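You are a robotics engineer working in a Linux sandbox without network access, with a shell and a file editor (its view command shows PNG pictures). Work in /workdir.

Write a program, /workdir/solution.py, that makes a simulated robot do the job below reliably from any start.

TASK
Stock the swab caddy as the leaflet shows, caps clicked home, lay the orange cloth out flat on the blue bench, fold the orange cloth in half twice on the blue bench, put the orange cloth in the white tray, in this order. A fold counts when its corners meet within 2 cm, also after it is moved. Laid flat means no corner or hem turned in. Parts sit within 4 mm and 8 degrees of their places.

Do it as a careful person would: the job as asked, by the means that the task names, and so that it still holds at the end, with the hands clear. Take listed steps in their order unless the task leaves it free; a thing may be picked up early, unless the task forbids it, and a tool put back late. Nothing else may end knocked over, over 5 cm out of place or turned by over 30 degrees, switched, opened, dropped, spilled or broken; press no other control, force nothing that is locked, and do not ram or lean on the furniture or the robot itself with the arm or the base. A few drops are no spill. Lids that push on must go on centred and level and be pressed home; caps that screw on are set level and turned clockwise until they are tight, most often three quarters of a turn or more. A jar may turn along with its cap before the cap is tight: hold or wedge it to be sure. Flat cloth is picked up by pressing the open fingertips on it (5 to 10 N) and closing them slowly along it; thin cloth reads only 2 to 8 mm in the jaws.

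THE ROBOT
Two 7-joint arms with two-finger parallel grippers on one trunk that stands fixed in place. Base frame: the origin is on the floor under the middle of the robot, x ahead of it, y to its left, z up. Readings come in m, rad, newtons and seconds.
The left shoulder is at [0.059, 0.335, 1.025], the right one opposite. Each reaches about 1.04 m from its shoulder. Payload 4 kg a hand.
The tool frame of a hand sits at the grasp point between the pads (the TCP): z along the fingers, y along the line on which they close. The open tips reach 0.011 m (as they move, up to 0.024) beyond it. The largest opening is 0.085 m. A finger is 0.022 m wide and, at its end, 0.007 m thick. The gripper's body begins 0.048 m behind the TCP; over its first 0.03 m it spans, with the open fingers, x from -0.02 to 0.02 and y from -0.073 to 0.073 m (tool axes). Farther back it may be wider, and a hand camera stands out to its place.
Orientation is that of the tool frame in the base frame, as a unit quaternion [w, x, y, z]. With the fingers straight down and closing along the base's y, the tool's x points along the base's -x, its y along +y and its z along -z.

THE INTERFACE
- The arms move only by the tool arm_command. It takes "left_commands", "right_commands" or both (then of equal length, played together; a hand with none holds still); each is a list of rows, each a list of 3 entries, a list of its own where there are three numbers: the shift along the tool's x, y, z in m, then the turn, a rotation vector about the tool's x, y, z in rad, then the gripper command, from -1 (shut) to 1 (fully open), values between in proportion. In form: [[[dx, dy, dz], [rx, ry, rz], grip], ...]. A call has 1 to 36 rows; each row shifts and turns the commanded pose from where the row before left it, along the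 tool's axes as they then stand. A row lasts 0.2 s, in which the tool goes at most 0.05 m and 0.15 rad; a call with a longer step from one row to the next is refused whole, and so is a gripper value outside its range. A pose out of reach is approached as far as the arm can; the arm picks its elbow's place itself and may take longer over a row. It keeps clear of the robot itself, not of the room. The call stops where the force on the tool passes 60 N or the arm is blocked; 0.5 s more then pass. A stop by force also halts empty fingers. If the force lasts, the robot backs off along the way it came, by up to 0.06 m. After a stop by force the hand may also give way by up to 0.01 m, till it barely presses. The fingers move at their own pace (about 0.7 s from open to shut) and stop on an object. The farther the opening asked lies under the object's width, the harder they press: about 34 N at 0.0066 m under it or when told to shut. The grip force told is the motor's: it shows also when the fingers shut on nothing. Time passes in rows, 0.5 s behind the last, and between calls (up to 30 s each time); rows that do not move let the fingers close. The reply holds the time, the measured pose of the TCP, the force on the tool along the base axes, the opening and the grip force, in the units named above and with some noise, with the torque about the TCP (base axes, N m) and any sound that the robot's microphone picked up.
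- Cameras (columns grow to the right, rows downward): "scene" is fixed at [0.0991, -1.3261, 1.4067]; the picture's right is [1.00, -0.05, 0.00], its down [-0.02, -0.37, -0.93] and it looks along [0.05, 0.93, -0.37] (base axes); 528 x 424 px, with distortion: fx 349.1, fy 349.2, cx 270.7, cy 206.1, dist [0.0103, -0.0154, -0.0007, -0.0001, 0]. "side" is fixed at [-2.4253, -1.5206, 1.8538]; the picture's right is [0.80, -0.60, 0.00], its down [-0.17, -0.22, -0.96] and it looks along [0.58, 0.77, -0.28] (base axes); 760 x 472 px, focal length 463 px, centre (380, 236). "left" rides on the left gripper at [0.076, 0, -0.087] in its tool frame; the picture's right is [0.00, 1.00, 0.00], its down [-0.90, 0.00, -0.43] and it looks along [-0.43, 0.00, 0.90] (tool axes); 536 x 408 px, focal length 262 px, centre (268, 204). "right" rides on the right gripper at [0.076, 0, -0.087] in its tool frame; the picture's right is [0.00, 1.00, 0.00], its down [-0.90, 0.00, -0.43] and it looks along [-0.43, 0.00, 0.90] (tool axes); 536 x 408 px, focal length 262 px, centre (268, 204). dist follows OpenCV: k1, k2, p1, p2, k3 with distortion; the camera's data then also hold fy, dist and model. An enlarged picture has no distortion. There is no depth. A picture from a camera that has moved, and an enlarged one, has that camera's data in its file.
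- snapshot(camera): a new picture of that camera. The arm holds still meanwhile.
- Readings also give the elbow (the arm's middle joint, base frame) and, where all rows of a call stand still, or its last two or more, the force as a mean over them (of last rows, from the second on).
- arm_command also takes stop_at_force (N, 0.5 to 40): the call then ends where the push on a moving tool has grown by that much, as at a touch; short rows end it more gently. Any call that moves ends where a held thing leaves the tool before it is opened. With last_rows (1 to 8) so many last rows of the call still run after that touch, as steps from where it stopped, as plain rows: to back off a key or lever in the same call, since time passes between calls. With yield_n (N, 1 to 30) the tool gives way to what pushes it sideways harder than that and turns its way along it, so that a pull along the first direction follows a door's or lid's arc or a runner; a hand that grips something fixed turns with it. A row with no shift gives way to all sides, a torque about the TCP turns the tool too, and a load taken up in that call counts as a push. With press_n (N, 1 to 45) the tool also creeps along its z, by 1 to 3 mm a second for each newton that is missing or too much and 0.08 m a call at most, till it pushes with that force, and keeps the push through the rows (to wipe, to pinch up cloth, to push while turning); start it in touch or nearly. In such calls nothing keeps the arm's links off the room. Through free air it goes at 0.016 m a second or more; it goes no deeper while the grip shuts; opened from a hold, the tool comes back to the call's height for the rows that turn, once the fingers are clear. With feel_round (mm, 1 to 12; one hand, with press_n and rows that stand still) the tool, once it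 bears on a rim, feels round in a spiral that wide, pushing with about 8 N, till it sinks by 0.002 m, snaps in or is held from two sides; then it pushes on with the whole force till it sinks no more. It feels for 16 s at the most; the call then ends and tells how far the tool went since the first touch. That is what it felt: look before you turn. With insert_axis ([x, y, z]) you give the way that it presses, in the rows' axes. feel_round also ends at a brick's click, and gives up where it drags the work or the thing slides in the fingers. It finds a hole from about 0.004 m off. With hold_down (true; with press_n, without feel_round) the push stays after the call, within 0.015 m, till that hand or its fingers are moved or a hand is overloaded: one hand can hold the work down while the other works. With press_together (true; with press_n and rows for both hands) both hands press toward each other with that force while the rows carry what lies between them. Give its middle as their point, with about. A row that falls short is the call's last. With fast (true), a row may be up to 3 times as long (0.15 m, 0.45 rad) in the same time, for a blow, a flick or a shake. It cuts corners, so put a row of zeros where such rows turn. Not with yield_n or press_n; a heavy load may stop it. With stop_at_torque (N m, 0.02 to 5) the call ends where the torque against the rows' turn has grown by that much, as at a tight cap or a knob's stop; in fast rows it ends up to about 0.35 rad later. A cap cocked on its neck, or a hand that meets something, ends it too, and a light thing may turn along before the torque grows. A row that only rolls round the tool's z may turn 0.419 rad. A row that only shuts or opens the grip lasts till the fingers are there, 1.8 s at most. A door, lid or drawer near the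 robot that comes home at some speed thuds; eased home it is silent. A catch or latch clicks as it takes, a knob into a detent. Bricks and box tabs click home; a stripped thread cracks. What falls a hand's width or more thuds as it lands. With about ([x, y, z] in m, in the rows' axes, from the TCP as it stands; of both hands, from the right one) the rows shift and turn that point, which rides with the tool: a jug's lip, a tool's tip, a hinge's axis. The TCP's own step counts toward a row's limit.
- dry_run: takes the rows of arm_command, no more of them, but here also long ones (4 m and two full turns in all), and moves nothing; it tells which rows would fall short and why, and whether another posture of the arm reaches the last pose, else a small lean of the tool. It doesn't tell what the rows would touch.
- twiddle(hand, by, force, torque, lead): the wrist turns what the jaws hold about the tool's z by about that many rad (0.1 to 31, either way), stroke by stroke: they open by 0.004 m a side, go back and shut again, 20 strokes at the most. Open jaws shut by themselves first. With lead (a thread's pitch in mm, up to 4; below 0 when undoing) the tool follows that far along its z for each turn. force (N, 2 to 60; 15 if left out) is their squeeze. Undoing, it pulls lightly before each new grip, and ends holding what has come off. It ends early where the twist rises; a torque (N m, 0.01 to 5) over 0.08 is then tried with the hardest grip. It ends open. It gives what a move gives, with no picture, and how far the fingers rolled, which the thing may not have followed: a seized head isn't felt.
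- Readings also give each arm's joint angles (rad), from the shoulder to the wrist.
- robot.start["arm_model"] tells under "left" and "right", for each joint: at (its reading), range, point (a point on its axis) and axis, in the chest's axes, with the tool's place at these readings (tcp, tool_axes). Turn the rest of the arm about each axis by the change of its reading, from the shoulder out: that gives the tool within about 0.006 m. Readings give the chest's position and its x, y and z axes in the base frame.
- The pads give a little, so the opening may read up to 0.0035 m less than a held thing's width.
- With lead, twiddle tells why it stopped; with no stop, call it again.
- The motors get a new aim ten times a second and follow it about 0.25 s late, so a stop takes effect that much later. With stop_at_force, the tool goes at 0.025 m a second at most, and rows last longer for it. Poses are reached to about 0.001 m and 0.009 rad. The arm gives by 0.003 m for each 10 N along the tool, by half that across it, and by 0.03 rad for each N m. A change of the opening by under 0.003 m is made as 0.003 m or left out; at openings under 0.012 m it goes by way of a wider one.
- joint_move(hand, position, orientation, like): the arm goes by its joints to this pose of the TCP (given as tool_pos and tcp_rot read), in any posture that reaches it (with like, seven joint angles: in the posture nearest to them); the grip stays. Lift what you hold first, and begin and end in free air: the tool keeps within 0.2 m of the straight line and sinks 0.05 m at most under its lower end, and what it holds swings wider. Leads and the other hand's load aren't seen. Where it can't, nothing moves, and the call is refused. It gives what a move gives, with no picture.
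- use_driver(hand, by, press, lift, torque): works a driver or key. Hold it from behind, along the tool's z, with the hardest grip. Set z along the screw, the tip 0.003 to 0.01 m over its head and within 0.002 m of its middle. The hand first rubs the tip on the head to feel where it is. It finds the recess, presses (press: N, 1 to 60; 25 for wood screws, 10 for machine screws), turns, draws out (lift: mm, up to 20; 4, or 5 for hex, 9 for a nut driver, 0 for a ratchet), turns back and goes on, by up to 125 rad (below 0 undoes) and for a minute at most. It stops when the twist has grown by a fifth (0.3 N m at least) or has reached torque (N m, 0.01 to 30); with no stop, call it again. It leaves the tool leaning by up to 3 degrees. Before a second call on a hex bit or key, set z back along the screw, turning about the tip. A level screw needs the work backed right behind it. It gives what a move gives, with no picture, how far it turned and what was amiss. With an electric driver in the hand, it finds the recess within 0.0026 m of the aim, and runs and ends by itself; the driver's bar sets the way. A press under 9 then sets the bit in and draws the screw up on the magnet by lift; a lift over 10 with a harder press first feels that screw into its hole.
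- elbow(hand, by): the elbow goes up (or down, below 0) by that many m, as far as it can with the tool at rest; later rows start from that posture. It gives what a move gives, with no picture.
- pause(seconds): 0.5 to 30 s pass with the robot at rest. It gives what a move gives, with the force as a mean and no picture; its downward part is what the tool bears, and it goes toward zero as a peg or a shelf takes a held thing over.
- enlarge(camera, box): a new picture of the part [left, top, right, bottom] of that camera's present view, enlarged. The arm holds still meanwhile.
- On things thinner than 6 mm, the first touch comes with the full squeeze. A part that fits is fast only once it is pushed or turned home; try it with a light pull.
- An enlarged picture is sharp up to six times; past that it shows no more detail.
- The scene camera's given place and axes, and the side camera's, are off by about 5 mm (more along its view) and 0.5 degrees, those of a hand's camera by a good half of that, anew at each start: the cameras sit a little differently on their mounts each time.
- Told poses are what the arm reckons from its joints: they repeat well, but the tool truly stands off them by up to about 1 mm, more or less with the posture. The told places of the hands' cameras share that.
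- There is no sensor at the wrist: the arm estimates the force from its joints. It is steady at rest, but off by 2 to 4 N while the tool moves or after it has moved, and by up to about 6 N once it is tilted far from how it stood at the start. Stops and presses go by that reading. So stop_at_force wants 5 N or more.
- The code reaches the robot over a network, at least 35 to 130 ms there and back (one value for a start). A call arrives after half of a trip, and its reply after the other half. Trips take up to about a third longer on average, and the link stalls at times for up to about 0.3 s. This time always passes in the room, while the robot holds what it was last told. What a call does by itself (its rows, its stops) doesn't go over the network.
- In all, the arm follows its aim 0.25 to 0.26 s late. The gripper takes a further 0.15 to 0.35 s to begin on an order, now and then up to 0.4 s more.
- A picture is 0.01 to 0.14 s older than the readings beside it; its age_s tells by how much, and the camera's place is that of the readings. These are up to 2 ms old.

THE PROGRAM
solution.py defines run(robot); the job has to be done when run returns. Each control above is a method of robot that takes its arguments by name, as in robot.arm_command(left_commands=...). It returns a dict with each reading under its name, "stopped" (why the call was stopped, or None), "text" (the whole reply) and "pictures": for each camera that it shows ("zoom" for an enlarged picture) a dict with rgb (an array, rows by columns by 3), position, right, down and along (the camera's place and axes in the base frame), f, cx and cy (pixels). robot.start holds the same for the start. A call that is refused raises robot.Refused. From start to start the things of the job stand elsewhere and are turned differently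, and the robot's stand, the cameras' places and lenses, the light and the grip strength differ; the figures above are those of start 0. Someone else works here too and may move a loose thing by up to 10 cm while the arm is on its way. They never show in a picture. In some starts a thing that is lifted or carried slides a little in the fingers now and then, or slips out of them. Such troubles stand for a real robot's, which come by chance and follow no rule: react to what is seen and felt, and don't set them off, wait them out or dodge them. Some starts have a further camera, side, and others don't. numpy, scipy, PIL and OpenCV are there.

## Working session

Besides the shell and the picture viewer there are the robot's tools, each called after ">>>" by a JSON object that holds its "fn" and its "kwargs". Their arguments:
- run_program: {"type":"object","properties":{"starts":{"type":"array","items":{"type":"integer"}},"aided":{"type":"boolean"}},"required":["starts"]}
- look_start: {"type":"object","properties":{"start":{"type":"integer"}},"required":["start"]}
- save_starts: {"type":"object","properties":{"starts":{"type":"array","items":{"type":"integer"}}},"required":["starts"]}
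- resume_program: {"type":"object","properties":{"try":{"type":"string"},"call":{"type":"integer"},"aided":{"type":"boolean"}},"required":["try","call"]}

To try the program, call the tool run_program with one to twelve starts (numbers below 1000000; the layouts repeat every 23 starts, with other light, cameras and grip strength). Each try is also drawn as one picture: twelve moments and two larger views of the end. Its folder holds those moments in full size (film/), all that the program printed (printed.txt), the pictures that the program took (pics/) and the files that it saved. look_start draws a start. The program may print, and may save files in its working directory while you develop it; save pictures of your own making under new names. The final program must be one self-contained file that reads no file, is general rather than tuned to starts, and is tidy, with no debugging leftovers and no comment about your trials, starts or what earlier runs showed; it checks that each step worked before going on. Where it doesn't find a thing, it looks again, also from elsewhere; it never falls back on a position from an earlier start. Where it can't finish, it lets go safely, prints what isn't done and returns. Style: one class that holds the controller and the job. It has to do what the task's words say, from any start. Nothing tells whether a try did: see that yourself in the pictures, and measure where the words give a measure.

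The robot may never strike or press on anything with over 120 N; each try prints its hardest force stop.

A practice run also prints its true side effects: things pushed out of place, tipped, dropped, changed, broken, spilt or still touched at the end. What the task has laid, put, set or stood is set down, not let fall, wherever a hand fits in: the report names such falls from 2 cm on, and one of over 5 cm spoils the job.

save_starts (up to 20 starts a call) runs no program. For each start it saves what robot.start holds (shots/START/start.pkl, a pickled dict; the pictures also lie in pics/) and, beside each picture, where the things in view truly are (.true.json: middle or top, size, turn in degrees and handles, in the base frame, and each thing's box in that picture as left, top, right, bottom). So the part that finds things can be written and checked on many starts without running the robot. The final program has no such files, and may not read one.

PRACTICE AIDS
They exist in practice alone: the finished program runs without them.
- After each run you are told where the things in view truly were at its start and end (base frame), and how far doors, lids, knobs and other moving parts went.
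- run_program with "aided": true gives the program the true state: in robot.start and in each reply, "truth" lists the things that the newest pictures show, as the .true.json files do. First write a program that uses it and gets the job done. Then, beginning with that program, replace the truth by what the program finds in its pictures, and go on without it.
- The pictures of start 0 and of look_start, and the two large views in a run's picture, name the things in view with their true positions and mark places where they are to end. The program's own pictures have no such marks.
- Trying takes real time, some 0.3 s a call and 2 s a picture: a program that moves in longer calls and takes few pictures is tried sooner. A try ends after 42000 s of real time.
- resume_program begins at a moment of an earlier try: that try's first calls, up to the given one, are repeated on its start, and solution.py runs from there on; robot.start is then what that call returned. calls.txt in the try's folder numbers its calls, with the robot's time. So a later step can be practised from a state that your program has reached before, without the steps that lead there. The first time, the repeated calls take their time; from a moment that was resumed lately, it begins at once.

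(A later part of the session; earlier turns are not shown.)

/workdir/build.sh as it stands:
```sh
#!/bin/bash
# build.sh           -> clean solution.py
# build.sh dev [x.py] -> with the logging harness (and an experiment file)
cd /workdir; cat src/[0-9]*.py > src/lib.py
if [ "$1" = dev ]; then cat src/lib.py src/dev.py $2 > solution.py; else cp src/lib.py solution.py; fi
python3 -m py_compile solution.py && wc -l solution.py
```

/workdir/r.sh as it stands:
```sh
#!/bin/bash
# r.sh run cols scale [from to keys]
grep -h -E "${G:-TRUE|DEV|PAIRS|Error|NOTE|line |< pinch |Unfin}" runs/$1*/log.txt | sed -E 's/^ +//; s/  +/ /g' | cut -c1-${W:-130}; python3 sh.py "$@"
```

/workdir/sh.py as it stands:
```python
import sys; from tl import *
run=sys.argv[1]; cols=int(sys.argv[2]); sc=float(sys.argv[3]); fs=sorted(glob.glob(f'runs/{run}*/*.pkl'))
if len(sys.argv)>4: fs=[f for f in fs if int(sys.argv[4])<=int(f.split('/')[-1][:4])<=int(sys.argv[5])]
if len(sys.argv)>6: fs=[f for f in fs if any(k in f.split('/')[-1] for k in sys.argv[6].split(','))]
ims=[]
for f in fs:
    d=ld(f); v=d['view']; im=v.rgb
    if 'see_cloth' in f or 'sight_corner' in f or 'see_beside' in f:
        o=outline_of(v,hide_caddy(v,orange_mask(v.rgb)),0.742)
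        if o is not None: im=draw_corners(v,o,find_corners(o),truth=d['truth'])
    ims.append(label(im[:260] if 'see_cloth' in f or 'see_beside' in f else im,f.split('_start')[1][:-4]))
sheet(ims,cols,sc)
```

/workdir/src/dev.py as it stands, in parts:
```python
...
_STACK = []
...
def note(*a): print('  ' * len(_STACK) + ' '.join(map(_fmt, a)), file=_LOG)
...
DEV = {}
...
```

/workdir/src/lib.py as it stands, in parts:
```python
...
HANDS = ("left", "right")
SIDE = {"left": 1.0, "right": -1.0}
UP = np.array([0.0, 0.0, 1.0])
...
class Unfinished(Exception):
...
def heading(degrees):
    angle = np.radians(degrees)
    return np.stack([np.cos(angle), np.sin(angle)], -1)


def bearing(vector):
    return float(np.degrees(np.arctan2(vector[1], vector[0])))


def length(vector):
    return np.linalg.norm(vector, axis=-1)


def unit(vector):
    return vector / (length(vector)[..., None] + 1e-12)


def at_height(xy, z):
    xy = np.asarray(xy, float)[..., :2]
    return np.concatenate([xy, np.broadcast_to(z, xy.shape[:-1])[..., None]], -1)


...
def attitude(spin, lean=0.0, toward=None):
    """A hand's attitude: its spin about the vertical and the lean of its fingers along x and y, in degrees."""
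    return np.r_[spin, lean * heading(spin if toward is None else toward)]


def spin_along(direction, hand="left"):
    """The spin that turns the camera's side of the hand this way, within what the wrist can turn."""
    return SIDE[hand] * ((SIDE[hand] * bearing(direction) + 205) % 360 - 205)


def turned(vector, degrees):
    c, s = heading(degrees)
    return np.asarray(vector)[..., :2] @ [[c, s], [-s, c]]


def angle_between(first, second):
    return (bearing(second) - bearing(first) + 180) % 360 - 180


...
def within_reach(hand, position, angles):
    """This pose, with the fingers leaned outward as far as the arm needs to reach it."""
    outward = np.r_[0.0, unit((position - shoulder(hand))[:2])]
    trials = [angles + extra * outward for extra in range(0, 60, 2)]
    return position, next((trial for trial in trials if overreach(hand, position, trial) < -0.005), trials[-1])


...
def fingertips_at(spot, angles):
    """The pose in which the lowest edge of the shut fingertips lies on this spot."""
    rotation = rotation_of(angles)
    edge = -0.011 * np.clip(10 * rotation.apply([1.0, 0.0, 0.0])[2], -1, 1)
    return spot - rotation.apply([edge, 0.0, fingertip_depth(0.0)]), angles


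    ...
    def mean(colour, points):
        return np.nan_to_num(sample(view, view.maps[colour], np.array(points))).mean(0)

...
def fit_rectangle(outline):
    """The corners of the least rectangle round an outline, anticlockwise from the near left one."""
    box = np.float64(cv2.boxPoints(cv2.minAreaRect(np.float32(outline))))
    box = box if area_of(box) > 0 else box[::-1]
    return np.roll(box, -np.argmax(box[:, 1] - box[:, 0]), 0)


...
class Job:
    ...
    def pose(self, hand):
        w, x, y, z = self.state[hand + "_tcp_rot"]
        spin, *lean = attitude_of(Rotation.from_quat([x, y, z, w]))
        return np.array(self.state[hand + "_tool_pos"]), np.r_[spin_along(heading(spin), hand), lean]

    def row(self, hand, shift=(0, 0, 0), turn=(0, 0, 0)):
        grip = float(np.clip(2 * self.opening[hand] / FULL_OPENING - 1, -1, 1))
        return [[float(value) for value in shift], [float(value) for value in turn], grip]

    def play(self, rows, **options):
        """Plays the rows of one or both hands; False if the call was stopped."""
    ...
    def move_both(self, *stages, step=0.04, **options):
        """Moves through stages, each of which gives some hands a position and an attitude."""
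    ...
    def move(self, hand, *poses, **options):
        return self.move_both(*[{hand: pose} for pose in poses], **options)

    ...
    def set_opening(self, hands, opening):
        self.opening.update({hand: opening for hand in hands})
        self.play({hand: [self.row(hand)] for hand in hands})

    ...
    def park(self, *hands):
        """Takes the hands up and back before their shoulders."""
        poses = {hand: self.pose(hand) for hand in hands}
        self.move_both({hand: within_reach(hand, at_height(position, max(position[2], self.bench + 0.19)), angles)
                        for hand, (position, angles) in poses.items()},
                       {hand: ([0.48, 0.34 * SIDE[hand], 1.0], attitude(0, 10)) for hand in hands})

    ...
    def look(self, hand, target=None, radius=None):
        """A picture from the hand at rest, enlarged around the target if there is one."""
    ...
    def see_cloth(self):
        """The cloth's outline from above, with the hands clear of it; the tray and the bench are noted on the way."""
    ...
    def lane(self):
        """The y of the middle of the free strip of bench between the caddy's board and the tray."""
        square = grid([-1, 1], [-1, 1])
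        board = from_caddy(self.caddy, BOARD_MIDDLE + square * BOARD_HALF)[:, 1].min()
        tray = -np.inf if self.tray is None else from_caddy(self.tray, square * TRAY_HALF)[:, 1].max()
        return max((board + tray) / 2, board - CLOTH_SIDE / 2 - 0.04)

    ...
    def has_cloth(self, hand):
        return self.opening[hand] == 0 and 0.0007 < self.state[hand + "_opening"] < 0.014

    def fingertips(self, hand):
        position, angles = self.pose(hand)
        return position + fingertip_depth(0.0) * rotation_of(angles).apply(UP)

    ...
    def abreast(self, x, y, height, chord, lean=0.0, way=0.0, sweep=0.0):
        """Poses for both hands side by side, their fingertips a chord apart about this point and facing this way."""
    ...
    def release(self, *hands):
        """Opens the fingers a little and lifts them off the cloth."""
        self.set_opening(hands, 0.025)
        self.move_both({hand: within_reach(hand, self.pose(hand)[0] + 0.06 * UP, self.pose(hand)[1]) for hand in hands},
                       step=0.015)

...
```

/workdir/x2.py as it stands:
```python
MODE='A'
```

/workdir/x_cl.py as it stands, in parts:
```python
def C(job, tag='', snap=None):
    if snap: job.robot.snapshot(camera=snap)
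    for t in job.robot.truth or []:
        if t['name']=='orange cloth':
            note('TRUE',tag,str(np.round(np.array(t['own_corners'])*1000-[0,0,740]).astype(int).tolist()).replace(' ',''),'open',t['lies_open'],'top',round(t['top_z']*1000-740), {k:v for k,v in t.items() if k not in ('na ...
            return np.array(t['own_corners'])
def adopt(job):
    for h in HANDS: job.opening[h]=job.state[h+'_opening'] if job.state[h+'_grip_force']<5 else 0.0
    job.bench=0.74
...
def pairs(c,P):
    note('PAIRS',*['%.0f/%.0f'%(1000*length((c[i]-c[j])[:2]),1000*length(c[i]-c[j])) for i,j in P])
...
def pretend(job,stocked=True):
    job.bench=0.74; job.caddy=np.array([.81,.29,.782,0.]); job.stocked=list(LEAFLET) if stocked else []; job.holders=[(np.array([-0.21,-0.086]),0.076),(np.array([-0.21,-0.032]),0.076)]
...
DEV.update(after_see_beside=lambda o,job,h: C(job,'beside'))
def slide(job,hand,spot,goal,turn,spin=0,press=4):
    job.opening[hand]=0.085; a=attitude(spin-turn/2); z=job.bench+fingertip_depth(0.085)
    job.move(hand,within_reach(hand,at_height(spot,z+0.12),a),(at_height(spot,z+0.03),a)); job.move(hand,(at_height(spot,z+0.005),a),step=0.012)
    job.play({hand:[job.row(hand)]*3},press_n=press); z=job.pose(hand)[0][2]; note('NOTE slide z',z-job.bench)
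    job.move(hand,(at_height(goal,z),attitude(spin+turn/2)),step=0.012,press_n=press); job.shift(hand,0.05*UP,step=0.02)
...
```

View /workdir/v/m.png

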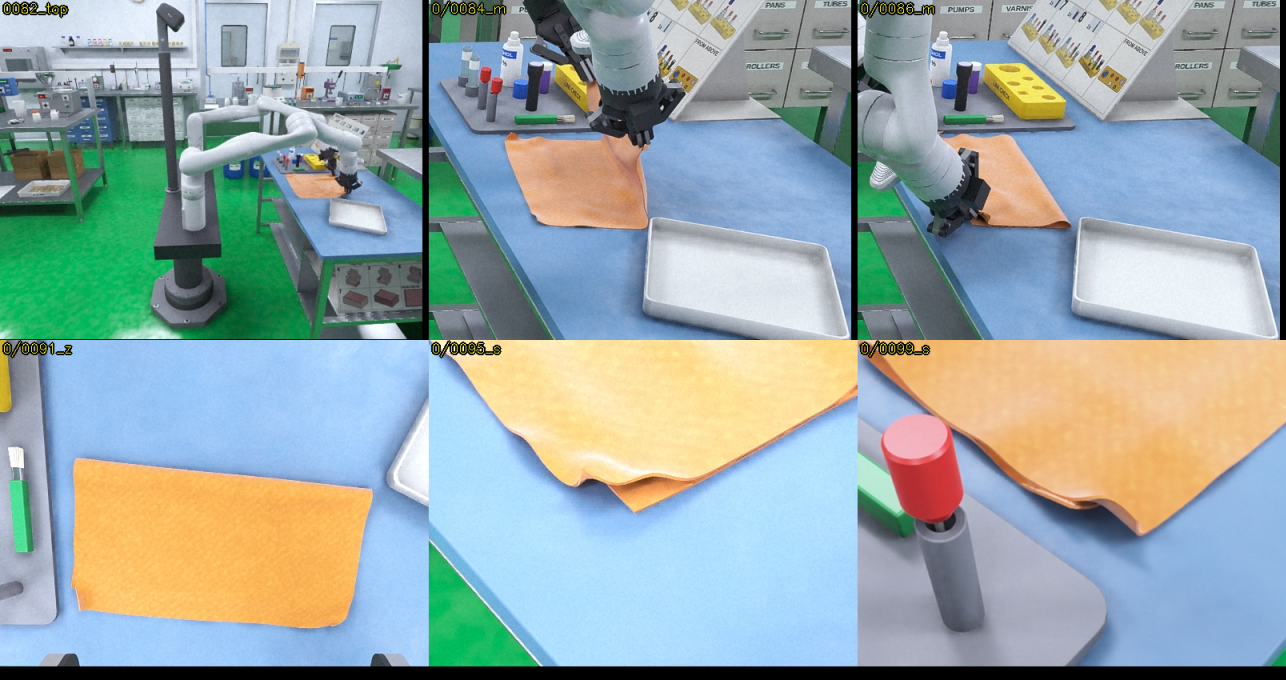

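```bash
cd /workdir && python3 - <<'E'
s=open('x_cl.py').read(); s=s[:s.index('def slide')]
s+='''
def pinch_spots(job,plan,w=0.036,force=7):
    for h in plan: job.opening[h]=w
    def above(r): return {h:fingertips_at(at_height(q,job.bench+r),a) for h,(q,a) in plan.items()}
    job.move_both({h:within_reach(h,*p) for h,p in above(0.12).items()},above(0.04)); job.move_both(above(0.005),step=0.02)
    rows={h:[job.row(h)]*2 for h in plan}
    for o in list(np.linspace(w,0,10)[1:])+[0,0]:
        for h in plan: job.opening[h]=o; rows[h].append(job.row(h))
    job.play(rows,press_n=force); note('NOTE pinched',[job.state[h+'_opening'] for h in plan],job.state['stopped'])
def sc(job,tag,box=[340,150,480,290]):
    _STACK.append(tag); job.robot.enlarge(camera='scene',box=box); _STACK.pop(); return C(job,tag)
'''
open('x_cl.py','w').write(s)
E
cat > x1.py <<'E'
def fold1(job,o):
    b=fit_rectangle(o); m={'left':(b[0]+b[3])/2,'right':(b[1]+b[2])/2}; ac=unit(m['left']-m['right'])
    plan={h:(m[h]-SIDE[h]*0.012*ac,attitude(spin_along(SIDE[h]*ac,h))) for h in HANDS}
    job.park(*HANDS); pinch_spots(job,plan); sc(job,'pinched')
    job.facing=1; mid=(m['left']+m['right'])/2; chord=length(plan['left'][0]-plan['right'][0]); way=bearing(ac)-90; y=job.lane(); f=job.front
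    job.move_both(job.abreast(*mid,0.08,chord,0,way),job.abreast(mid[0],y,0.18,chord),step=0.02); sc(job,'hang')
    if MODE=='A':
        job.move_both(job.abreast(f-0.08,y,0.18,chord),job.abreast(f-0.08,y,0.07,chord),job.abreast(f,y,0.06,chord),job.abreast(f+0.12,y,0.05,chord),job.abreast(f+0.18,y,0.02,chord),step=0.02)
    else:
        job.move_both(job.abreast(f+0.26,y,0.16,chord,40),job.abreast(f+0.18,y,0.09,chord,40),job.abreast(f+0.06,y,0.015,chord,40),step=0.02)
    sc(job,'laid'); job.release(*HANDS)
def fold2(job,o):
    b=fit_rectangle(o); mid=b.mean(0); al=unit(b[0]-b[1]); h='right'; job.park(*HANDS); y=job.lane(); f=job.front
    a=attitude(bearing(al)-90); pinch_spots(job,{h:(mid,a)}); sc(job,'pinched')
    job.move(h,fingertips_at(at_height(mid,0.92),a),step=0.02); sc(job,'hang')
    a=attitude(-90)
    job.move(h,*[fingertips_at(np.array([f+x,y,0.74+z]),a) for x,z in ((-0.08,0.18),(-0.08,0.07),(0,0.06),(0.12,0.05),(0.18,0.025))],step=0.02)
    sc(job,'laid'); job.release(h)
def main(job):
    pretend(job,False); adopt(job)
    o=job.see_cloth(); fold1(job,o); o=job.see_cloth(); pairs(C(job),[(0,1),(2,3)])
    fold2(job,o); o=job.see_cloth(); pairs(C(job),[(0,1),(2,3),(0,3),(1,2),(0,2),(1,3)])
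DEV.update(main=main,first=55)
E
echo "MODE='A'" > x2.py; ./build.sh dev "x_cl.py x1.py x2.py"
```

```text
1397 solution.py
```

>>> {"fn": "resume_program", "kwargs": {"try": "041_start1", "call": 55, "aided": true}}

```text
start 1: the program ran to its end; ended at 242 s after 35 calls; force stops 0; side effects: none; picture: runs/042_start1/film.png
truly, at the start (base frame, m): alcohol spray middle [0.685, 0.375, 0.799], turned -90.0 degrees; swab tube middle [0.6, 0.375, 0.785], turned -90.0 degrees; swab tube middle [0.6, 0.325, 0.785], turned -90.0 degrees; inspection torch middle [0.685, 0.25, 0.79], turned -90.0 degrees; die brush middle [0.689, 0.19, 0.754], turned -90.0 degrees; test strip vial middle [0.733, 0.33, 0.776], turned -90.0 degrees; spray cap middle [0.685, 0.312, 0.762], turned -90.0 degrees; test swab middle [0.6, 0.257, 0.786], turned -90.0 degrees; test swab middle [0.603, 0.204, 0.786], turned -90.0 degrees; orange cloth middle [0.745, -0.082, 0.76], its own corners [[0.823, -0.037, 0.741], [0.801, -0.12, 0.741], [0.777, -0.111, 0.785], [0.708, 0.019, 0.741]], 24% lying open; blue bench top [0.81, 0.05, 0.74], turned -90.0 degrees; white tray top [0.743, -0.4, 0.744], turned -65.0 degrees; caddy board middle [0.71, 0.29, 0.769], turned -90.0 degrees; swab caddy middle [0.81, 0.29, 0.765], turned -90.0 degrees; cloth tray middle [0.743, -0.4, 0.752], turned -65.0 degrees
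truly, at the end (base frame, m): alcohol spray middle [0.685, 0.375, 0.799], turned -90.0 degrees; swab tube middle [0.6, 0.375, 0.785], turned -90.0 degrees; swab tube middle [0.6, 0.325, 0.785], turned -90.0 degrees; inspection torch middle [0.685, 0.25, 0.79], turned -90.0 degrees; die brush middle [0.689, 0.19, 0.754], turned -90.0 degrees; test strip vial middle [0.733, 0.33, 0.776], turned -90.0 degrees; spray cap middle [0.685, 0.312, 0.762], turned -90.0 degrees; test swab middle [0.6, 0.257, 0.786], turned -90.0 degrees; test swab middle [0.603, 0.204, 0.786], turned -90.0 degrees; orange cloth middle [0.602, -0.003, 0.749], its own corners [[0.484, -0.006, 0.73], [0.615, 0.09, 0.741], [0.551, -0.002, 0.741], [0.505, -0.068, 0.704]], 32% lying open; blue bench top [0.81, 0.05, 0.74], turned -90.0 degrees; white tray top [0.743, -0.4, 0.744], turned -65.0 degrees; caddy board middle [0.71, 0.29, 0.769], turned -90.0 degrees; swab caddy middle [0.81, 0.29, 0.765], turned -90.0 degrees
truly, parts that move: pink mailer front wall turns from 90 (shut) to 0 (open) degrees: 0 at the start, 0 to 0 on the way, 0 at the end; pink mailer right front ear turns from 90 (shut) to 0 (open) degrees: -0 at the start, -0 to -0 on the way, -0 at the end
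```

```bash
cd /workdir; ./r.sh 042 4 0.6
```

```text
TRUE seen [[784,-183,12],[497,-149,1],[549,142,1],[826,94,1]] open 0.97 top 17 
NOTE area 0.913 sides [294. 294. 294. 294.] gaps [13. 7. 12. 11.] front 0.516 lane -0.025
NOTE pinched (0.0023, 0) None
TRUE pinched [[777,-191,9],[516,-155,1],[567,138,1],[819,96,1]] open 0.89 top 17 
TRUE hang [[782,-55,9],[518,-18,1],[641,121,59],[645,107,37]] open 0.48 top 189 
TRUE laid [[665,102,1],[496,19,-57],[595,151,1],[572,141,16]] open 0.3 top 43 
TRUE seen [[665,102,1],[502,19,-58],[595,151,1],[571,141,15]] open 0.3 top 42 
NOTE area 0.270 sides [185. 193. 185. 193.] gaps [18. 24. 83. 2.] front 0.516 lane -0.025
TRUE [[665,102,1],[502,19,-58],[595,151,1],[571,141,15]] open 0.3 top 42 
PAIRS 183/192 26/30
NOTE pinched (0.0016) None
TRUE pinched [[664,100,1],[502,21,-57],[595,150,1],[570,139,13]] open 0.29 top 37 
TRUE hang [[640,58,6],[536,36,42],[569,90,14],[562,100,6]] open 0.15 top 186 
TRUE laid [[484,-6,-10],[615,89,1],[551,-2,1],[505,-68,-36]] open 0.32 top 46 
TRUE seen [[484,-6,-10],[615,90,1],[551,-2,1],[505,-68,-36]] open 0.32 top 47 
NOTE area 0.283 sides [167. 214. 167. 214.] gaps [54. 18. 5. 52.] front 0.516 lane -0.025
TRUE [[484,-6,-10],[615,90,1],[551,-2,1],[505,-68,-36]] open 0.32 top 47 
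PAIRS 162/163 80/89 65/70 112/112 67/68 193/196
```

View /workdir/v/m.png

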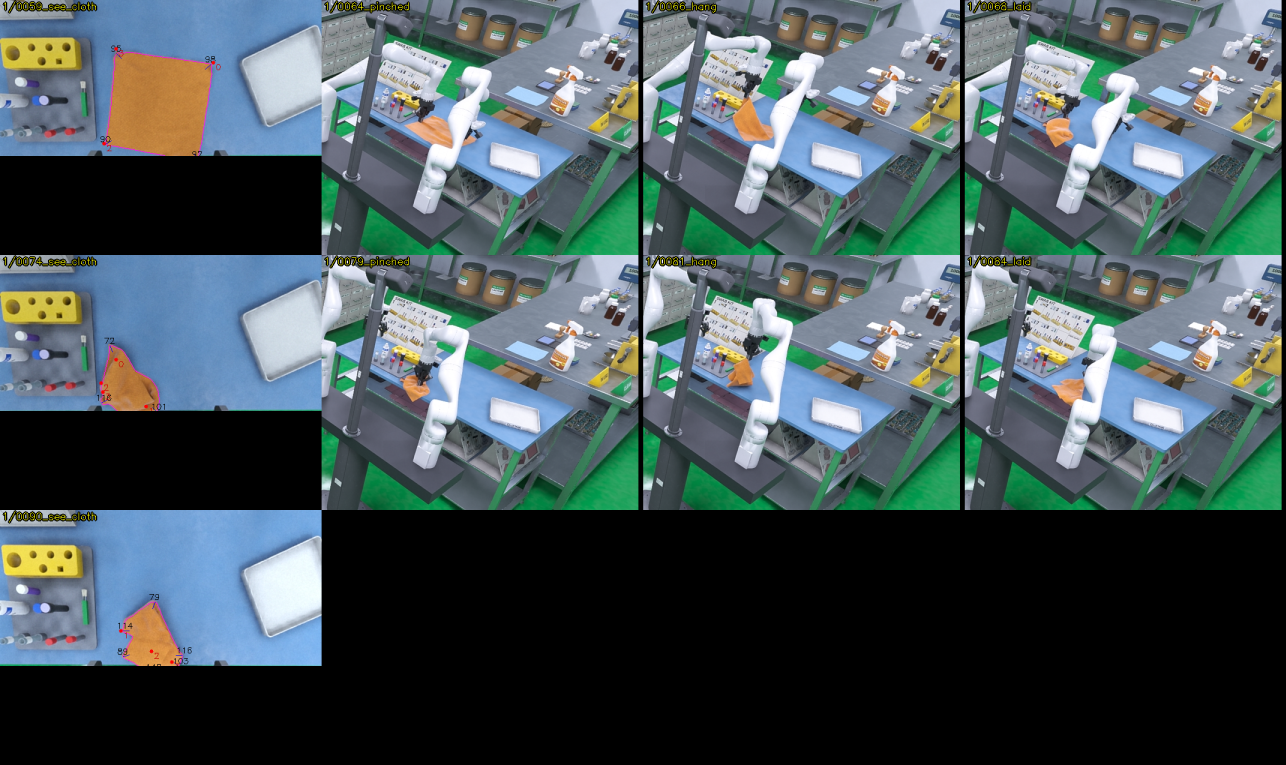

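```bash
cd /workdir && cat > x1.py <<'E'
def main(job):
    pretend(job,False); adopt(job); job.park(*HANDS)
    for w,ins,fr in ((0.036,0.012,0.5),(0.036,0.025,0.5),(0.05,0.012,0.5),(0.05,0.025,0.5),(0.065,0.012,0.5),(0.065,0.025,0.5),(0.036,0.025,0.465),(0.05,0.025,0.465)):
        o=job.see_cloth(); b=fit_rectangle(o); m={'left':b[0]+fr*(b[3]-b[0]),'right':b[1]+fr*(b[2]-b[1])}; ac=unit(m['left']-m['right'])
        plan={h:(m[h]-SIDE[h]*ins*ac,attitude(spin_along(SIDE[h]*ac,h))) for h in HANDS}
        job.park(*HANDS); note('NOTE trial',w,ins,fr); pinch_spots(job,plan,w); 
        _STACK.append('p'); job.look('right',job.fingertips('right'),0.05); job.look('left',job.fingertips('left'),0.05); _STACK.pop()
        job.move_both({h:(job.pose(h)[0]+0.02*UP,job.pose(h)[1]) for h in HANDS},step=0.01); note('NOTE lifted',[job.state[h+'_opening'] for h in HANDS])
        job.move_both({h:(job.pose(h)[0]-0.015*UP,job.pose(h)[1]) for h in HANDS},step=0.01)
        job.set_opening(HANDS,w); job.move_both({h:(job.pose(h)[0]+0.06*UP,job.pose(h)[1]) for h in HANDS})
DEV.update(main=main,first=55)
E
./build.sh dev "x_cl.py x1.py x2.py"
```

```text
1385 solution.py
```

>>> {"fn": "resume_program", "kwargs": {"try": "041_start1", "call": 55, "aided": true}}

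```text
start 1: the program ran to its end; ended at 450 s after 129 calls; force stops 0; side effects: none; picture: runs/043_start1/film.png
truly, at the start (base frame, m): alcohol spray middle [0.685, 0.375, 0.799], turned -90.0 degrees; swab tube middle [0.6, 0.375, 0.785], turned -90.0 degrees; swab tube middle [0.6, 0.325, 0.785], turned -90.0 degrees; inspection torch middle [0.685, 0.25, 0.79], turned -90.0 degrees; die brush middle [0.689, 0.19, 0.754], turned -90.0 degrees; test strip vial middle [0.733, 0.33, 0.776], turned -90.0 degrees; spray cap middle [0.685, 0.312, 0.762], turned -90.0 degrees; test swab middle [0.6, 0.257, 0.786], turned -90.0 degrees; test swab middle [0.603, 0.204, 0.786], turned -90.0 degrees; orange cloth middle [0.745, -0.082, 0.76], its own corners [[0.823, -0.037, 0.741], [0.801, -0.12, 0.741], [0.777, -0.111, 0.785], [0.708, 0.019, 0.741]], 24% lying open; blue bench top [0.81, 0.05, 0.74], turned -90.0 degrees; white tray top [0.743, -0.4, 0.744], turned -65.0 degrees; caddy board middle [0.71, 0.29, 0.769], turned -90.0 degrees; swab caddy middle [0.81, 0.29, 0.765], turned -90.0 degrees; cloth tray middle [0.743, -0.4, 0.752], turned -65.0 degrees
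truly, at the end (base frame, m): alcohol spray middle [0.685, 0.375, 0.799], turned -90.0 degrees; swab tube middle [0.6, 0.375, 0.785], turned -90.0 degrees; swab tube middle [0.6, 0.325, 0.785], turned -90.0 degrees; inspection torch middle [0.685, 0.25, 0.79], turned -90.0 degrees; die brush middle [0.689, 0.19, 0.754], turned -90.0 degrees; test strip vial middle [0.733, 0.33, 0.776], turned -90.0 degrees; spray cap middle [0.685, 0.312, 0.762], turned -90.0 degrees; test swab middle [0.6, 0.257, 0.786], turned -90.0 degrees; test swab middle [0.603, 0.204, 0.786], turned -90.0 degrees; orange cloth middle [0.655, -0.023, 0.744], its own corners [[0.702, -0.2, 0.748], [0.523, -0.131, 0.741], [0.582, 0.15, 0.741], [0.81, 0.064, 0.741]], 75% lying open; blue bench top [0.81, 0.05, 0.74], turned -90.0 degrees; white tray top [0.743, -0.4, 0.744], turned -65.0 degrees; caddy board middle [0.71, 0.29, 0.769], turned -90.0 degrees; swab caddy middle [0.81, 0.29, 0.765], turned -90.0 degrees; cloth tray middle [0.743, -0.4, 0.752], turned -65.0 degrees; pink mailer front wall middle [0.7, 0.137, 0.501], turned to 0.0 degrees (shut 90.0, open 0.0)
truly, parts that move: pink mailer front wall turns from 90 (shut) to 0 (open) degrees: 0 at the start, 0 to 0 on the way, 0 at the end
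```

```bash
cd /workdir && G="TRUE|trial|pinched|lifted" ./r.sh 043 6 0.4 0 999 _p; grep press_n runs/043*/log.txt | cut -c1-190 | head -4
```

```text
TRUE seen [[784,-183,12],[497,-149,1],[549,142,1],[826,94,1]] open 0.97 top 17 
NOTE trial 0.036 0.012 0.5
NOTE pinched (0.0023, 0.002) None
NOTE lifted (0.0023, 0.002)
TRUE seen [[771,-195,10],[502,-149,1],[550,139,1],[829,84,1]] open 0.95 top 16 
NOTE trial 0.036 0.025 0.5
NOTE pinched (0.0023, 0.0029) None
NOTE lifted (0.0023, 0.0029)
TRUE seen [[773,-191,9],[500,-134,1],[561,152,1],[820,90,1]] open 0.94 top 18 
NOTE trial 0.05 0.012 0.5
NOTE pinched (0.0072, 0.0023) None
NOTE lifted (0.0029, 0.0023)
TRUE seen [[760,-198,9],[515,-142,1],[567,146,1],[830,79,1]] open 0.9 top 23 
NOTE trial 0.05 0.025 0.5
NOTE pinched (0.0101, 0.0059) None
NOTE lifted (0.0095, 0.0023)
TRUE seen [[740,-201,9],[533,-152,1],[563,137,1],[834,67,1]] open 0.86 top 36 
NOTE trial 0.065 0.012 0.5
NOTE pinched (0.0112, 0.0023) None
NOTE lifted (0.0101, 0.0023)
TRUE seen [[732,-203,9],[532,-152,1],[567,135,1],[829,64,1]] open 0.83 top 40 
NOTE trial 0.065 0.025 0.5
NOTE pinched (0.0088, 0.0023) None
NOTE lifted (0.0088, 0.0023)
TRUE seen [[722,-201,9],[532,-147,1],[579,136,1],[821,66,1]] open 0.77 top 25 
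NOTE trial 0.036 0.025 0.465
NOTE pinched (0.0029, 0.0056) None
NOTE lifted (0.0029, 0.0056)
TRUE seen [[710,-205,9],[535,-150,1],[577,138,1],[821,59,1]] open 0.76 top 27 
NOTE trial 0.05 0.025 0.465
NOTE pinched (0.0023, 0.0056) None
NOTE lifted (0.0023, 0.0032)
#64 t180.4 l [0.679, 0.1058, 0.7661] F[-0.5, 0.4, 7.8] op 0.0023 r [0.6396, -0.1592, 0.7649] F[0.4, -1.4, 7.2] op 0.0020 press_n=7  
#80 t213.4 l [0.6848, 0.0887, 0.7662] F[0.9, -0.4, 7.1] op 0.0023 r [0.6404, -0.1476, 0.7649] F[0.8, 0.6, 7.0] op 0.0029 press_n=7  
#96 t251.6 l [0.6954, 0.1055, 0.7665] F[0.2, 0.4, 7.8] op 0.0072 r [0.6334, -0.1534, 0.7649] F[0.6, 0.7, 7.0] op 0.0023 press_n=7  
#112 t296.0 l [0.6949, 0.0926, 0.7662] F[1.9, 0.5, 6.8] op 0.0101 r [0.6391, -0.1459, 0.7669] F[0.6, -0.8, 7.6] op 0.0059 press_n=7  
```

View /workdir/v/m.png

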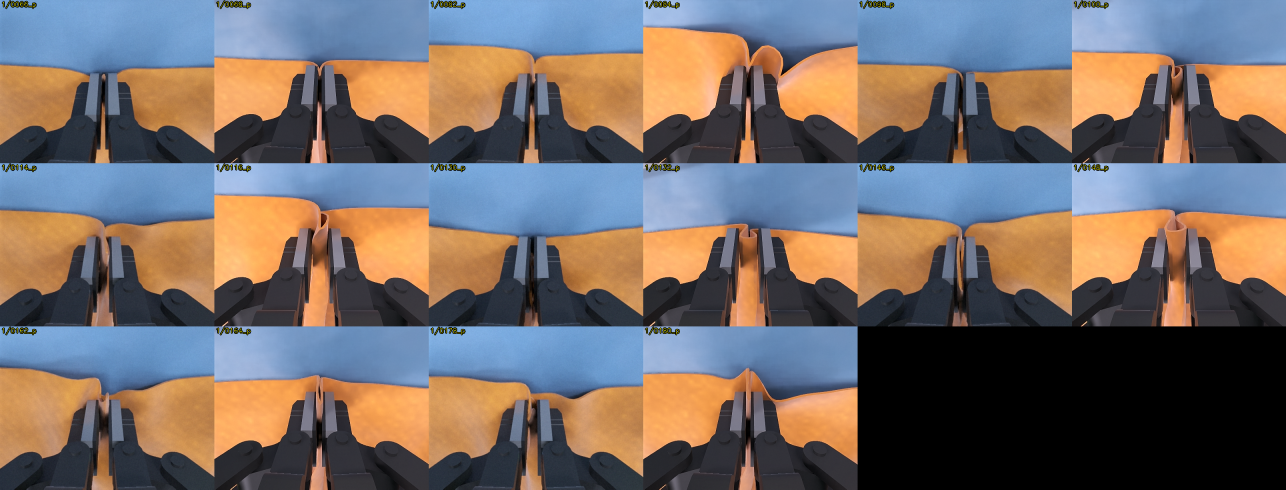

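```bash
cd /workdir && python3 - <<'E'
s=open('x_cl.py').read()
s=s.replace("job.state['stopped'])\n","job.state['stopped'])\n    assert all(job.has_cloth(h) for h in plan)\n")
open('x_cl.py','w').write(s)
E
cat > x1.py <<'E'
def fold1(job,o):
    b=fit_rectangle(o); m={'left':(b[0]+b[3])/2,'right':(b[1]+b[2])/2}; ac=unit(m['left']-m['right'])
    plan={h:(m[h]-SIDE[h]*0.02*ac,attitude(spin_along(SIDE[h]*ac,h))) for h in HANDS}
    job.park(*HANDS); pinch_spots(job,plan,0.04); sc(job,'pinched')
    job.facing=1; mid=(m['left']+m['right'])/2; chord=length(plan['left'][0]-plan['right'][0]); way=bearing(ac)-90; y=job.lane(); f=job.front
    job.move_both(job.abreast(*mid,0.08,chord,0,way),job.abreast(mid[0],y,0.18,chord),step=0.02); sc(job,'hang')
    if MODE=='A':
        job.move_both(job.abreast(f-0.08,y,0.18,chord),job.abreast(f-0.08,y,0.07,chord),job.abreast(f,y,0.06,chord),job.abreast(f+0.12,y,0.05,chord),job.abreast(f+0.18,y,0.02,chord),step=0.02)
    else:
        job.move_both(job.abreast(f+0.26,y,0.16,chord,40),job.abreast(f+0.18,y,0.09,chord,40),job.abreast(f+0.06,y,0.015,chord,40),step=0.02)
    sc(job,'laid'); job.release(*HANDS)
def fold2(job,o):
    b=fit_rectangle(o); mid=b.mean(0); al=unit(b[0]-b[1]); h='right'; job.park(*HANDS); y=job.lane(); f=job.front
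    a=attitude(bearing(al)-90); pinch_spots(job,{h:(mid,a)},0.04); sc(job,'pinched')
    job.move(h,fingertips_at(at_height(mid,0.92),a),step=0.02); sc(job,'hang')
    a=attitude(-90)
    job.move(h,*[fingertips_at(np.array([f+x,y,0.74+z]),a) for x,z in ((-0.08,0.18),(-0.08,0.07),(0,0.06),(0.12,0.05),(0.18,0.025))],step=0.02)
    sc(job,'laid'); job.release(h)
def main(job):
    pretend(job,False); adopt(job)
    o=job.see_cloth(); fold1(job,o); o=job.see_cloth(); pairs(C(job),[(0,1),(2,3)])
    fold2(job,o); o=job.see_cloth(); pairs(C(job),[(0,1),(2,3),(0,3),(1,2),(0,2),(1,3)])
DEV.update(main=main,first=55)
E
sed -i 's/box=\[340,150,480,290\]/box=[350,165,450,265]/' x_cl.py; ./build.sh dev "x_cl.py x1.py x2.py"
```

```text
1398 solution.py
```

>>> {"fn": "resume_program", "kwargs": {"try": "041_start1", "call": 55, "aided": true}}

```text
start 1: the program ran to its end; ended at 236 s after 35 calls; force stops 0; side effects: none; picture: runs/044_start1/film.png
truly, at the start (base frame, m): alcohol spray middle [0.685, 0.375, 0.799], turned -90.0 degrees; swab tube middle [0.6, 0.375, 0.785], turned -90.0 degrees; swab tube middle [0.6, 0.325, 0.785], turned -90.0 degrees; inspection torch middle [0.685, 0.25, 0.79], turned -90.0 degrees; die brush middle [0.689, 0.19, 0.754], turned -90.0 degrees; test strip vial middle [0.733, 0.33, 0.776], turned -90.0 degrees; spray cap middle [0.685, 0.312, 0.762], turned -90.0 degrees; test swab middle [0.6, 0.257, 0.786], turned -90.0 degrees; test swab middle [0.603, 0.204, 0.786], turned -90.0 degrees; orange cloth middle [0.745, -0.082, 0.76], its own corners [[0.823, -0.037, 0.741], [0.801, -0.12, 0.741], [0.777, -0.111, 0.785], [0.708, 0.019, 0.741]], 24% lying open; blue bench top [0.81, 0.05, 0.74],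 turned -90.0 degrees; white tray top [0.743, -0.4, 0.744], turned -65.0 degrees; caddy board middle [0.71, 0.29, 0.769], turned -90.0 degrees; swab caddy middle [0.81, 0.29, 0.765], turned -90.0 degrees; cloth tray middle [0.743, -0.4, 0.752], turned -65.0 degrees
truly, at the end (base frame, m): alcohol spray middle [0.685, 0.375, 0.799], turned -90.0 degrees; swab tube middle [0.6, 0.375, 0.785], turned -90.0 degrees; swab tube middle [0.6, 0.325, 0.785], turned -90.0 degrees; inspection torch middle [0.685, 0.25, 0.79], turned -90.0 degrees; die brush middle [0.689, 0.19, 0.754], turned -90.0 degrees; test strip vial middle [0.733, 0.33, 0.776], turned -90.0 degrees; spray cap middle [0.685, 0.312, 0.762], turned -90.0 degrees; test swab middle [0.6, 0.257, 0.786], turned -90.0 degrees; test swab middle [0.603, 0.204, 0.786], turned -90.0 degrees; orange cloth middle [0.591, -0.024, 0.746], its own corners [[0.464, -0.103, 0.706], [0.609, 0.08, 0.741], [0.6, 0.069, 0.741], [0.48, -0.008, 0.695]], 36% lying open; blue bench top [0.81, 0.05, 0.74], turned -90.0 degrees; white tray top [0.743, -0.4, 0.744], turned -65.0 degrees; caddy board middle [0.71, 0.29, 0.769], turned -90.0 degrees; swab caddy middle [0.81, 0.29, 0.765], turned -90.0 degrees
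truly, parts that move: pink mailer front wall turns from 90 (shut) to 0 (open) degrees: 0 at the start, 0 to 0 on the way, 0 at the end; pink mailer right front ear turns from 90 (shut) to 0 (open) degrees: -0 at the start, -0 to -0 on the way, -0 at the end; pink mailer right outer wall turns from 90 (shut) to 0 (open) degrees: -0 at the start, -0 to -0 on the way, -0 at the end
```

```bash
cd /workdir && ./r.sh 044 5 0.5
```

```text
TRUE seen [[784,-183,12],[497,-149,1],[549,142,1],[826,94,1]] open 0.97 top 17 
NOTE area 0.913 sides [294. 294. 294. 294.] gaps [13. 7. 12. 11.] front 0.516 lane -0.025
NOTE pinched (0.0023, 0.0029) None
TRUE pinched [[764,-192,10],[508,-149,1],[569,143,1],[820,93,1]] open 0.89 top 20 
TRUE hang [[680,-174,53],[660,-167,42],[651,127,56],[651,108,34]] open 0.11 top 190 
TRUE laid [[576,-178,4],[569,-166,6],[587,130,9],[573,105,30]] open 0.47 top 34 
TRUE seen [[575,-177,3],[568,-166,5],[587,130,10],[573,104,30]] open 0.52 top 30 
NOTE area 0.480 sides [306. 156. 306. 156.] gaps [23. 16. 7. 9.] front 0.516 lane -0.025
TRUE [[575,-177,3],[568,-166,5],[587,130,10],[573,104,30]] open 0.52 top 30 
PAIRS 13/13 30/36
NOTE pinched (0.002) None
TRUE pinched [[573,-170,5],[563,-149,3],[580,112,14],[566,105,26]] open 0.48 top 26 
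TRUE hang [[679,-136,6],[570,-28,45],[572,-23,43],[618,108,21]] open 0.21 top 192 
TRUE laid [[460,-104,-26],[609,79,2],[600,68,1],[473,-8,-39]] open 0.35 top 41 
TRUE seen [[464,-103,-34],[609,80,1],[600,69,1],[480,-8,-45]] open 0.36 top 25 
NOTE area 0.316 sides [145. 275. 145. 275.] gaps [46. 7. 31. 70.] front 0.516 lane -0.025
TRUE [[464,-103,-34],[609,80,1],[600,69,1],[480,-8,-45]] open 0.36 top 25 
PAIRS 233/236 143/150 96/97 14/14 219/222 156/163
```

View /workdir/v/m.png

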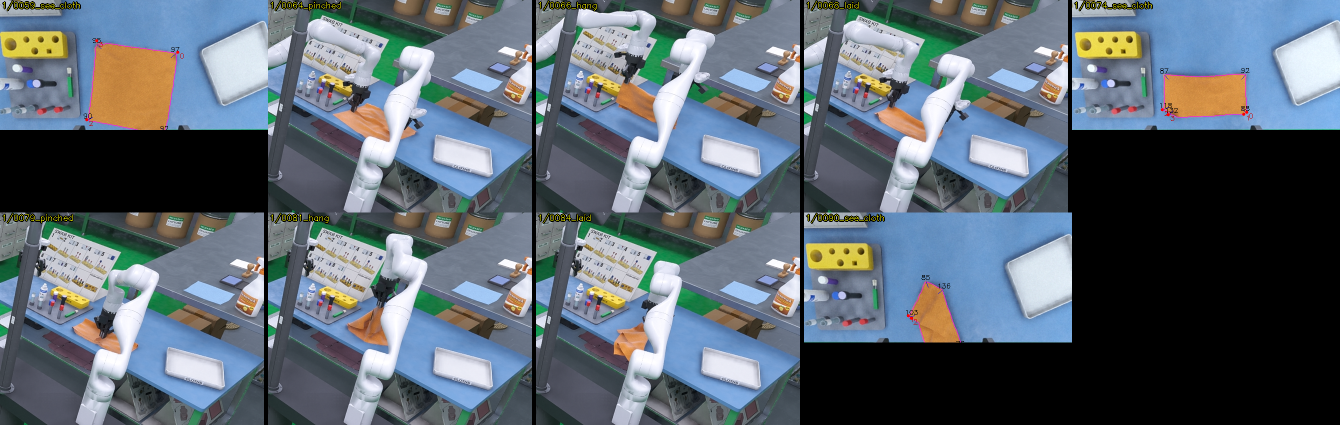

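```bash
cd /workdir && cat >> x_cl.py <<'E'
def slide(job,spots,goals,press=3):
    job.opening.update(left=0.0,right=0.0)
    def at(P,z): return {h:within_reach(h,*fingertips_at(at_height(p,job.bench+z),attitude(0))) for h,p in zip(HANDS,P)}
    job.move_both(at(spots,0.12),at(spots,0.03)); job.move_both(at(spots,0.004),step=0.012)
    job.play({h:[job.row(h)]*3 for h in HANDS},press_n=press)
    job.move_both({h:(job.pose(h)[0]+at_height(g-p,0),job.pose(h)[1]) for h,p,g in zip(HANDS,spots,goals)},step=0.012,press_n=press)
    job.move_both(at(goals,0.05),step=0.02)
OVER=0.02
def present(job,o):
    b=fit_rectangle(o); mid=(b[0]+b[1])/2; turn=angle_between(b[0]-b[1],[0,1]); loc=np.array([[0.07,0.1],[0.07,-0.1]])
    slide(job,mid+turned(loc,-turn),np.array([job.front-OVER,job.lane()])+loc)
def faces(job,b,depth=0.018,lean=50):
    job.opening.update(left=0.065,right=0.065); job.facing=1
    mid=(b[0]+b[1])/2; way=bearing(b[0]-b[1])-90; chord=length(b[0]-b[1])-0.022; x,y=mid+depth*heading(way)
    job.move_both(job.abreast(x-0.02,y,0.16,chord,10),job.abreast(x-0.03,y,0.06,chord,lean-10,way),job.abreast(x-0.03,y,0.002,chord,lean,way))
    hp(job,'pre')
    job.move_both(job.abreast(x,y,0.002,chord,lean,way),step=0.012); job.set_opening(HANDS,0.0)
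    note('NOTE faces',[job.state[h+'_opening'] for h in HANDS],[job.state[h+'_force'] for h in HANDS],[job.fingertips(h) for h in HANDS]); hp(job,'grip')
    assert all(job.state[h+'_opening']>0.0002 for h in HANDS)
    return chord
def hp(job,tag,hands=HANDS,r=0.06):
    _STACK.append(tag)
    for h in hands: job.look(h,job.fingertips(h),r)
    _STACK.pop(); return C(job,tag)
E
cat > x1.py <<'E'
def main(job):
    pretend(job,False); adopt(job)
    o=job.see_cloth(); job.park(*HANDS); present(job,o); o=job.see_cloth(); b=fit_rectangle(o); note('NOTE box',b); job.park(*HANDS)
    chord=faces(job,b); f=job.front; y=job.lane(); A=lambda x,z,l: job.abreast(f+x,y,z,chord,l)
    job.move_both(A(0.02,0.1,40),A(0.0,0.33,15),A(-0.1,0.33,5),A(-0.1,0.1,5),A(0,0.08,5),step=0.02); sc(job,'scrape')
    job.move_both(A(0.15,0.08,10),A(0.28,0.12,35),A(0.33,0.31,45),step=0.02); sc(job,'hang')
    job.move_both(A(0.3,0.25,50),A(0.16,0.1,50),A(0.04,0.02,50),A(0.0,0.003,50),step=0.02); sc(job,'laid')
    job.set_opening(HANDS,0.04); job.move_both(A(-0.04,0.003,50),A(-0.04,0.1,30),A(-0.02,0.18,10),step=0.02); job.see_cloth()
DEV.update(main=main,first=55)
E
./build.sh dev "x_cl.py x1.py x2.py"
```

```text
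1408 solution.py
```

>>> {"fn": "resume_program", "kwargs": {"try": "041_start1", "call": 55, "aided": true}}

```text
start 1: the program ran to its end; ended at 232 s after 39 calls; force stops 0; side effects: none; picture: runs/045_start1/film.png
truly, at the start (base frame, m): alcohol spray middle [0.685, 0.375, 0.799], turned -90.0 degrees; swab tube middle [0.6, 0.375, 0.785], turned -90.0 degrees; swab tube middle [0.6, 0.325, 0.785], turned -90.0 degrees; inspection torch middle [0.685, 0.25, 0.79], turned -90.0 degrees; die brush middle [0.689, 0.19, 0.754], turned -90.0 degrees; test strip vial middle [0.733, 0.33, 0.776], turned -90.0 degrees; spray cap middle [0.685, 0.312, 0.762], turned -90.0 degrees; test swab middle [0.6, 0.257, 0.786], turned -90.0 degrees; test swab middle [0.603, 0.204, 0.786], turned -90.0 degrees; orange cloth middle [0.745, -0.082, 0.76], its own corners [[0.823, -0.037, 0.741], [0.801, -0.12, 0.741], [0.777, -0.111, 0.785], [0.708, 0.019, 0.741]], 24% lying open; blue bench top [0.81, 0.05, 0.74], turned -90.0 degrees; white tray top [0.743, -0.4, 0.744], turned -65.0 degrees; caddy board middle [0.71, 0.29, 0.769], turned -90.0 degrees; swab caddy middle [0.81, 0.29, 0.765], turned -90.0 degrees; cloth tray middle [0.743, -0.4, 0.752], turned -65.0 degrees
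truly, at the end (base frame, m): alcohol spray middle [0.685, 0.375, 0.799], turned -90.0 degrees; swab tube middle [0.6, 0.375, 0.785], turned -90.0 degrees; swab tube middle [0.6, 0.325, 0.785], turned -90.0 degrees; inspection torch middle [0.685, 0.25, 0.79], turned -90.0 degrees; die brush middle [0.689, 0.19, 0.754], turned -90.0 degrees; test strip vial middle [0.733, 0.33, 0.776], turned -90.0 degrees; spray cap middle [0.685, 0.312, 0.762], turned -90.0 degrees; test swab middle [0.6, 0.257, 0.786], turned -90.0 degrees; test swab middle [0.603, 0.204, 0.786], turned -90.0 degrees; orange cloth middle [0.656, -0.027, 0.741], its own corners [[0.796, -0.177, 0.747], [0.503, -0.168, 0.741], [0.512, 0.125, 0.741], [0.804, 0.114, 0.741]], 99% lying open; blue bench top [0.81, 0.05, 0.74], turned -90.0 degrees; white tray top [0.743, -0.4, 0.744], turned -65.0 degrees; caddy board middle [0.71, 0.29, 0.769], turned -90.0 degrees; swab caddy middle [0.81, 0.29, 0.765], turned -90.0 degrees
truly, parts that move: pink mailer front wall turns from 90 (shut) to 0 (open) degrees: 0 at the start, 0 to 0 on the way, 0 at the end; pink mailer right front ear turns from 90 (shut) to 0 (open) degrees: -0 at the start, -0 to -0 on the way, -0 at the end; pink mailer left front ear turns from 90 (shut) to 0 (open) degrees: -0 at the start, -0 to -0 on the way, -0 at the end
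```

```bash
cd /workdir && W=200 ./r.sh 045 5 0.5
```

```text
TRUE seen [[784,-183,12],[497,-149,1],[549,142,1],[826,94,1]] open 0.97 top 17 
NOTE area 0.913 sides [294. 294. 294. 294.] gaps [13. 7. 12. 11.] front 0.516 lane -0.025
TRUE seen [[784,-173,12],[495,-166,1],[512,128,1],[800,110,1]] open 0.98 top 13 
NOTE area 0.923 sides [292. 296. 292. 296.] gaps [11. 8. 9. 9.] front 0.516 lane -0.025
NOTE box [[ 0.4998 0.1246] [ 0.4884 -0.1676] [ 0.7843 -0.1792] [ 0.7958 0.113 ]]
TRUE pre [[784,-173,12],[495,-166,1],[512,128,1],[800,110,1]] open 0.98 top 13 
NOTE faces (0.0029, 0.0016) ((-9.1, 2.3, 0.3), (1.6, -2, 2.8)) ([0.5115 0.1133 0.7413], [ 0.507 -0.1579 0.7417])
TRUE grip [[783,-172,12],[497,-166,10],[509,128,3],[797,112,1]] open 0.98 top 13 
TRUE scrape [[503,-172,-197],[515,-169,93],[521,124,83],[482,109,-201]] open 0.11 top 93 
TRUE hang [[854,-179,34],[836,-170,322],[844,123,312],[825,102,31]] open 0.11 top 322 
TRUE laid [[796,-178,7],[505,-168,14],[515,125,7],[805,114,1]] open 0.99 top 14 
TRUE seen [[796,-177,7],[503,-168,1],[512,125,1],[804,114,1]] open 0.99 top 12 
NOTE area 0.947 sides [296. 298. 296. 298.] gaps [ 6. 7. 6. 12.] front 0.516 lane -0.025
```

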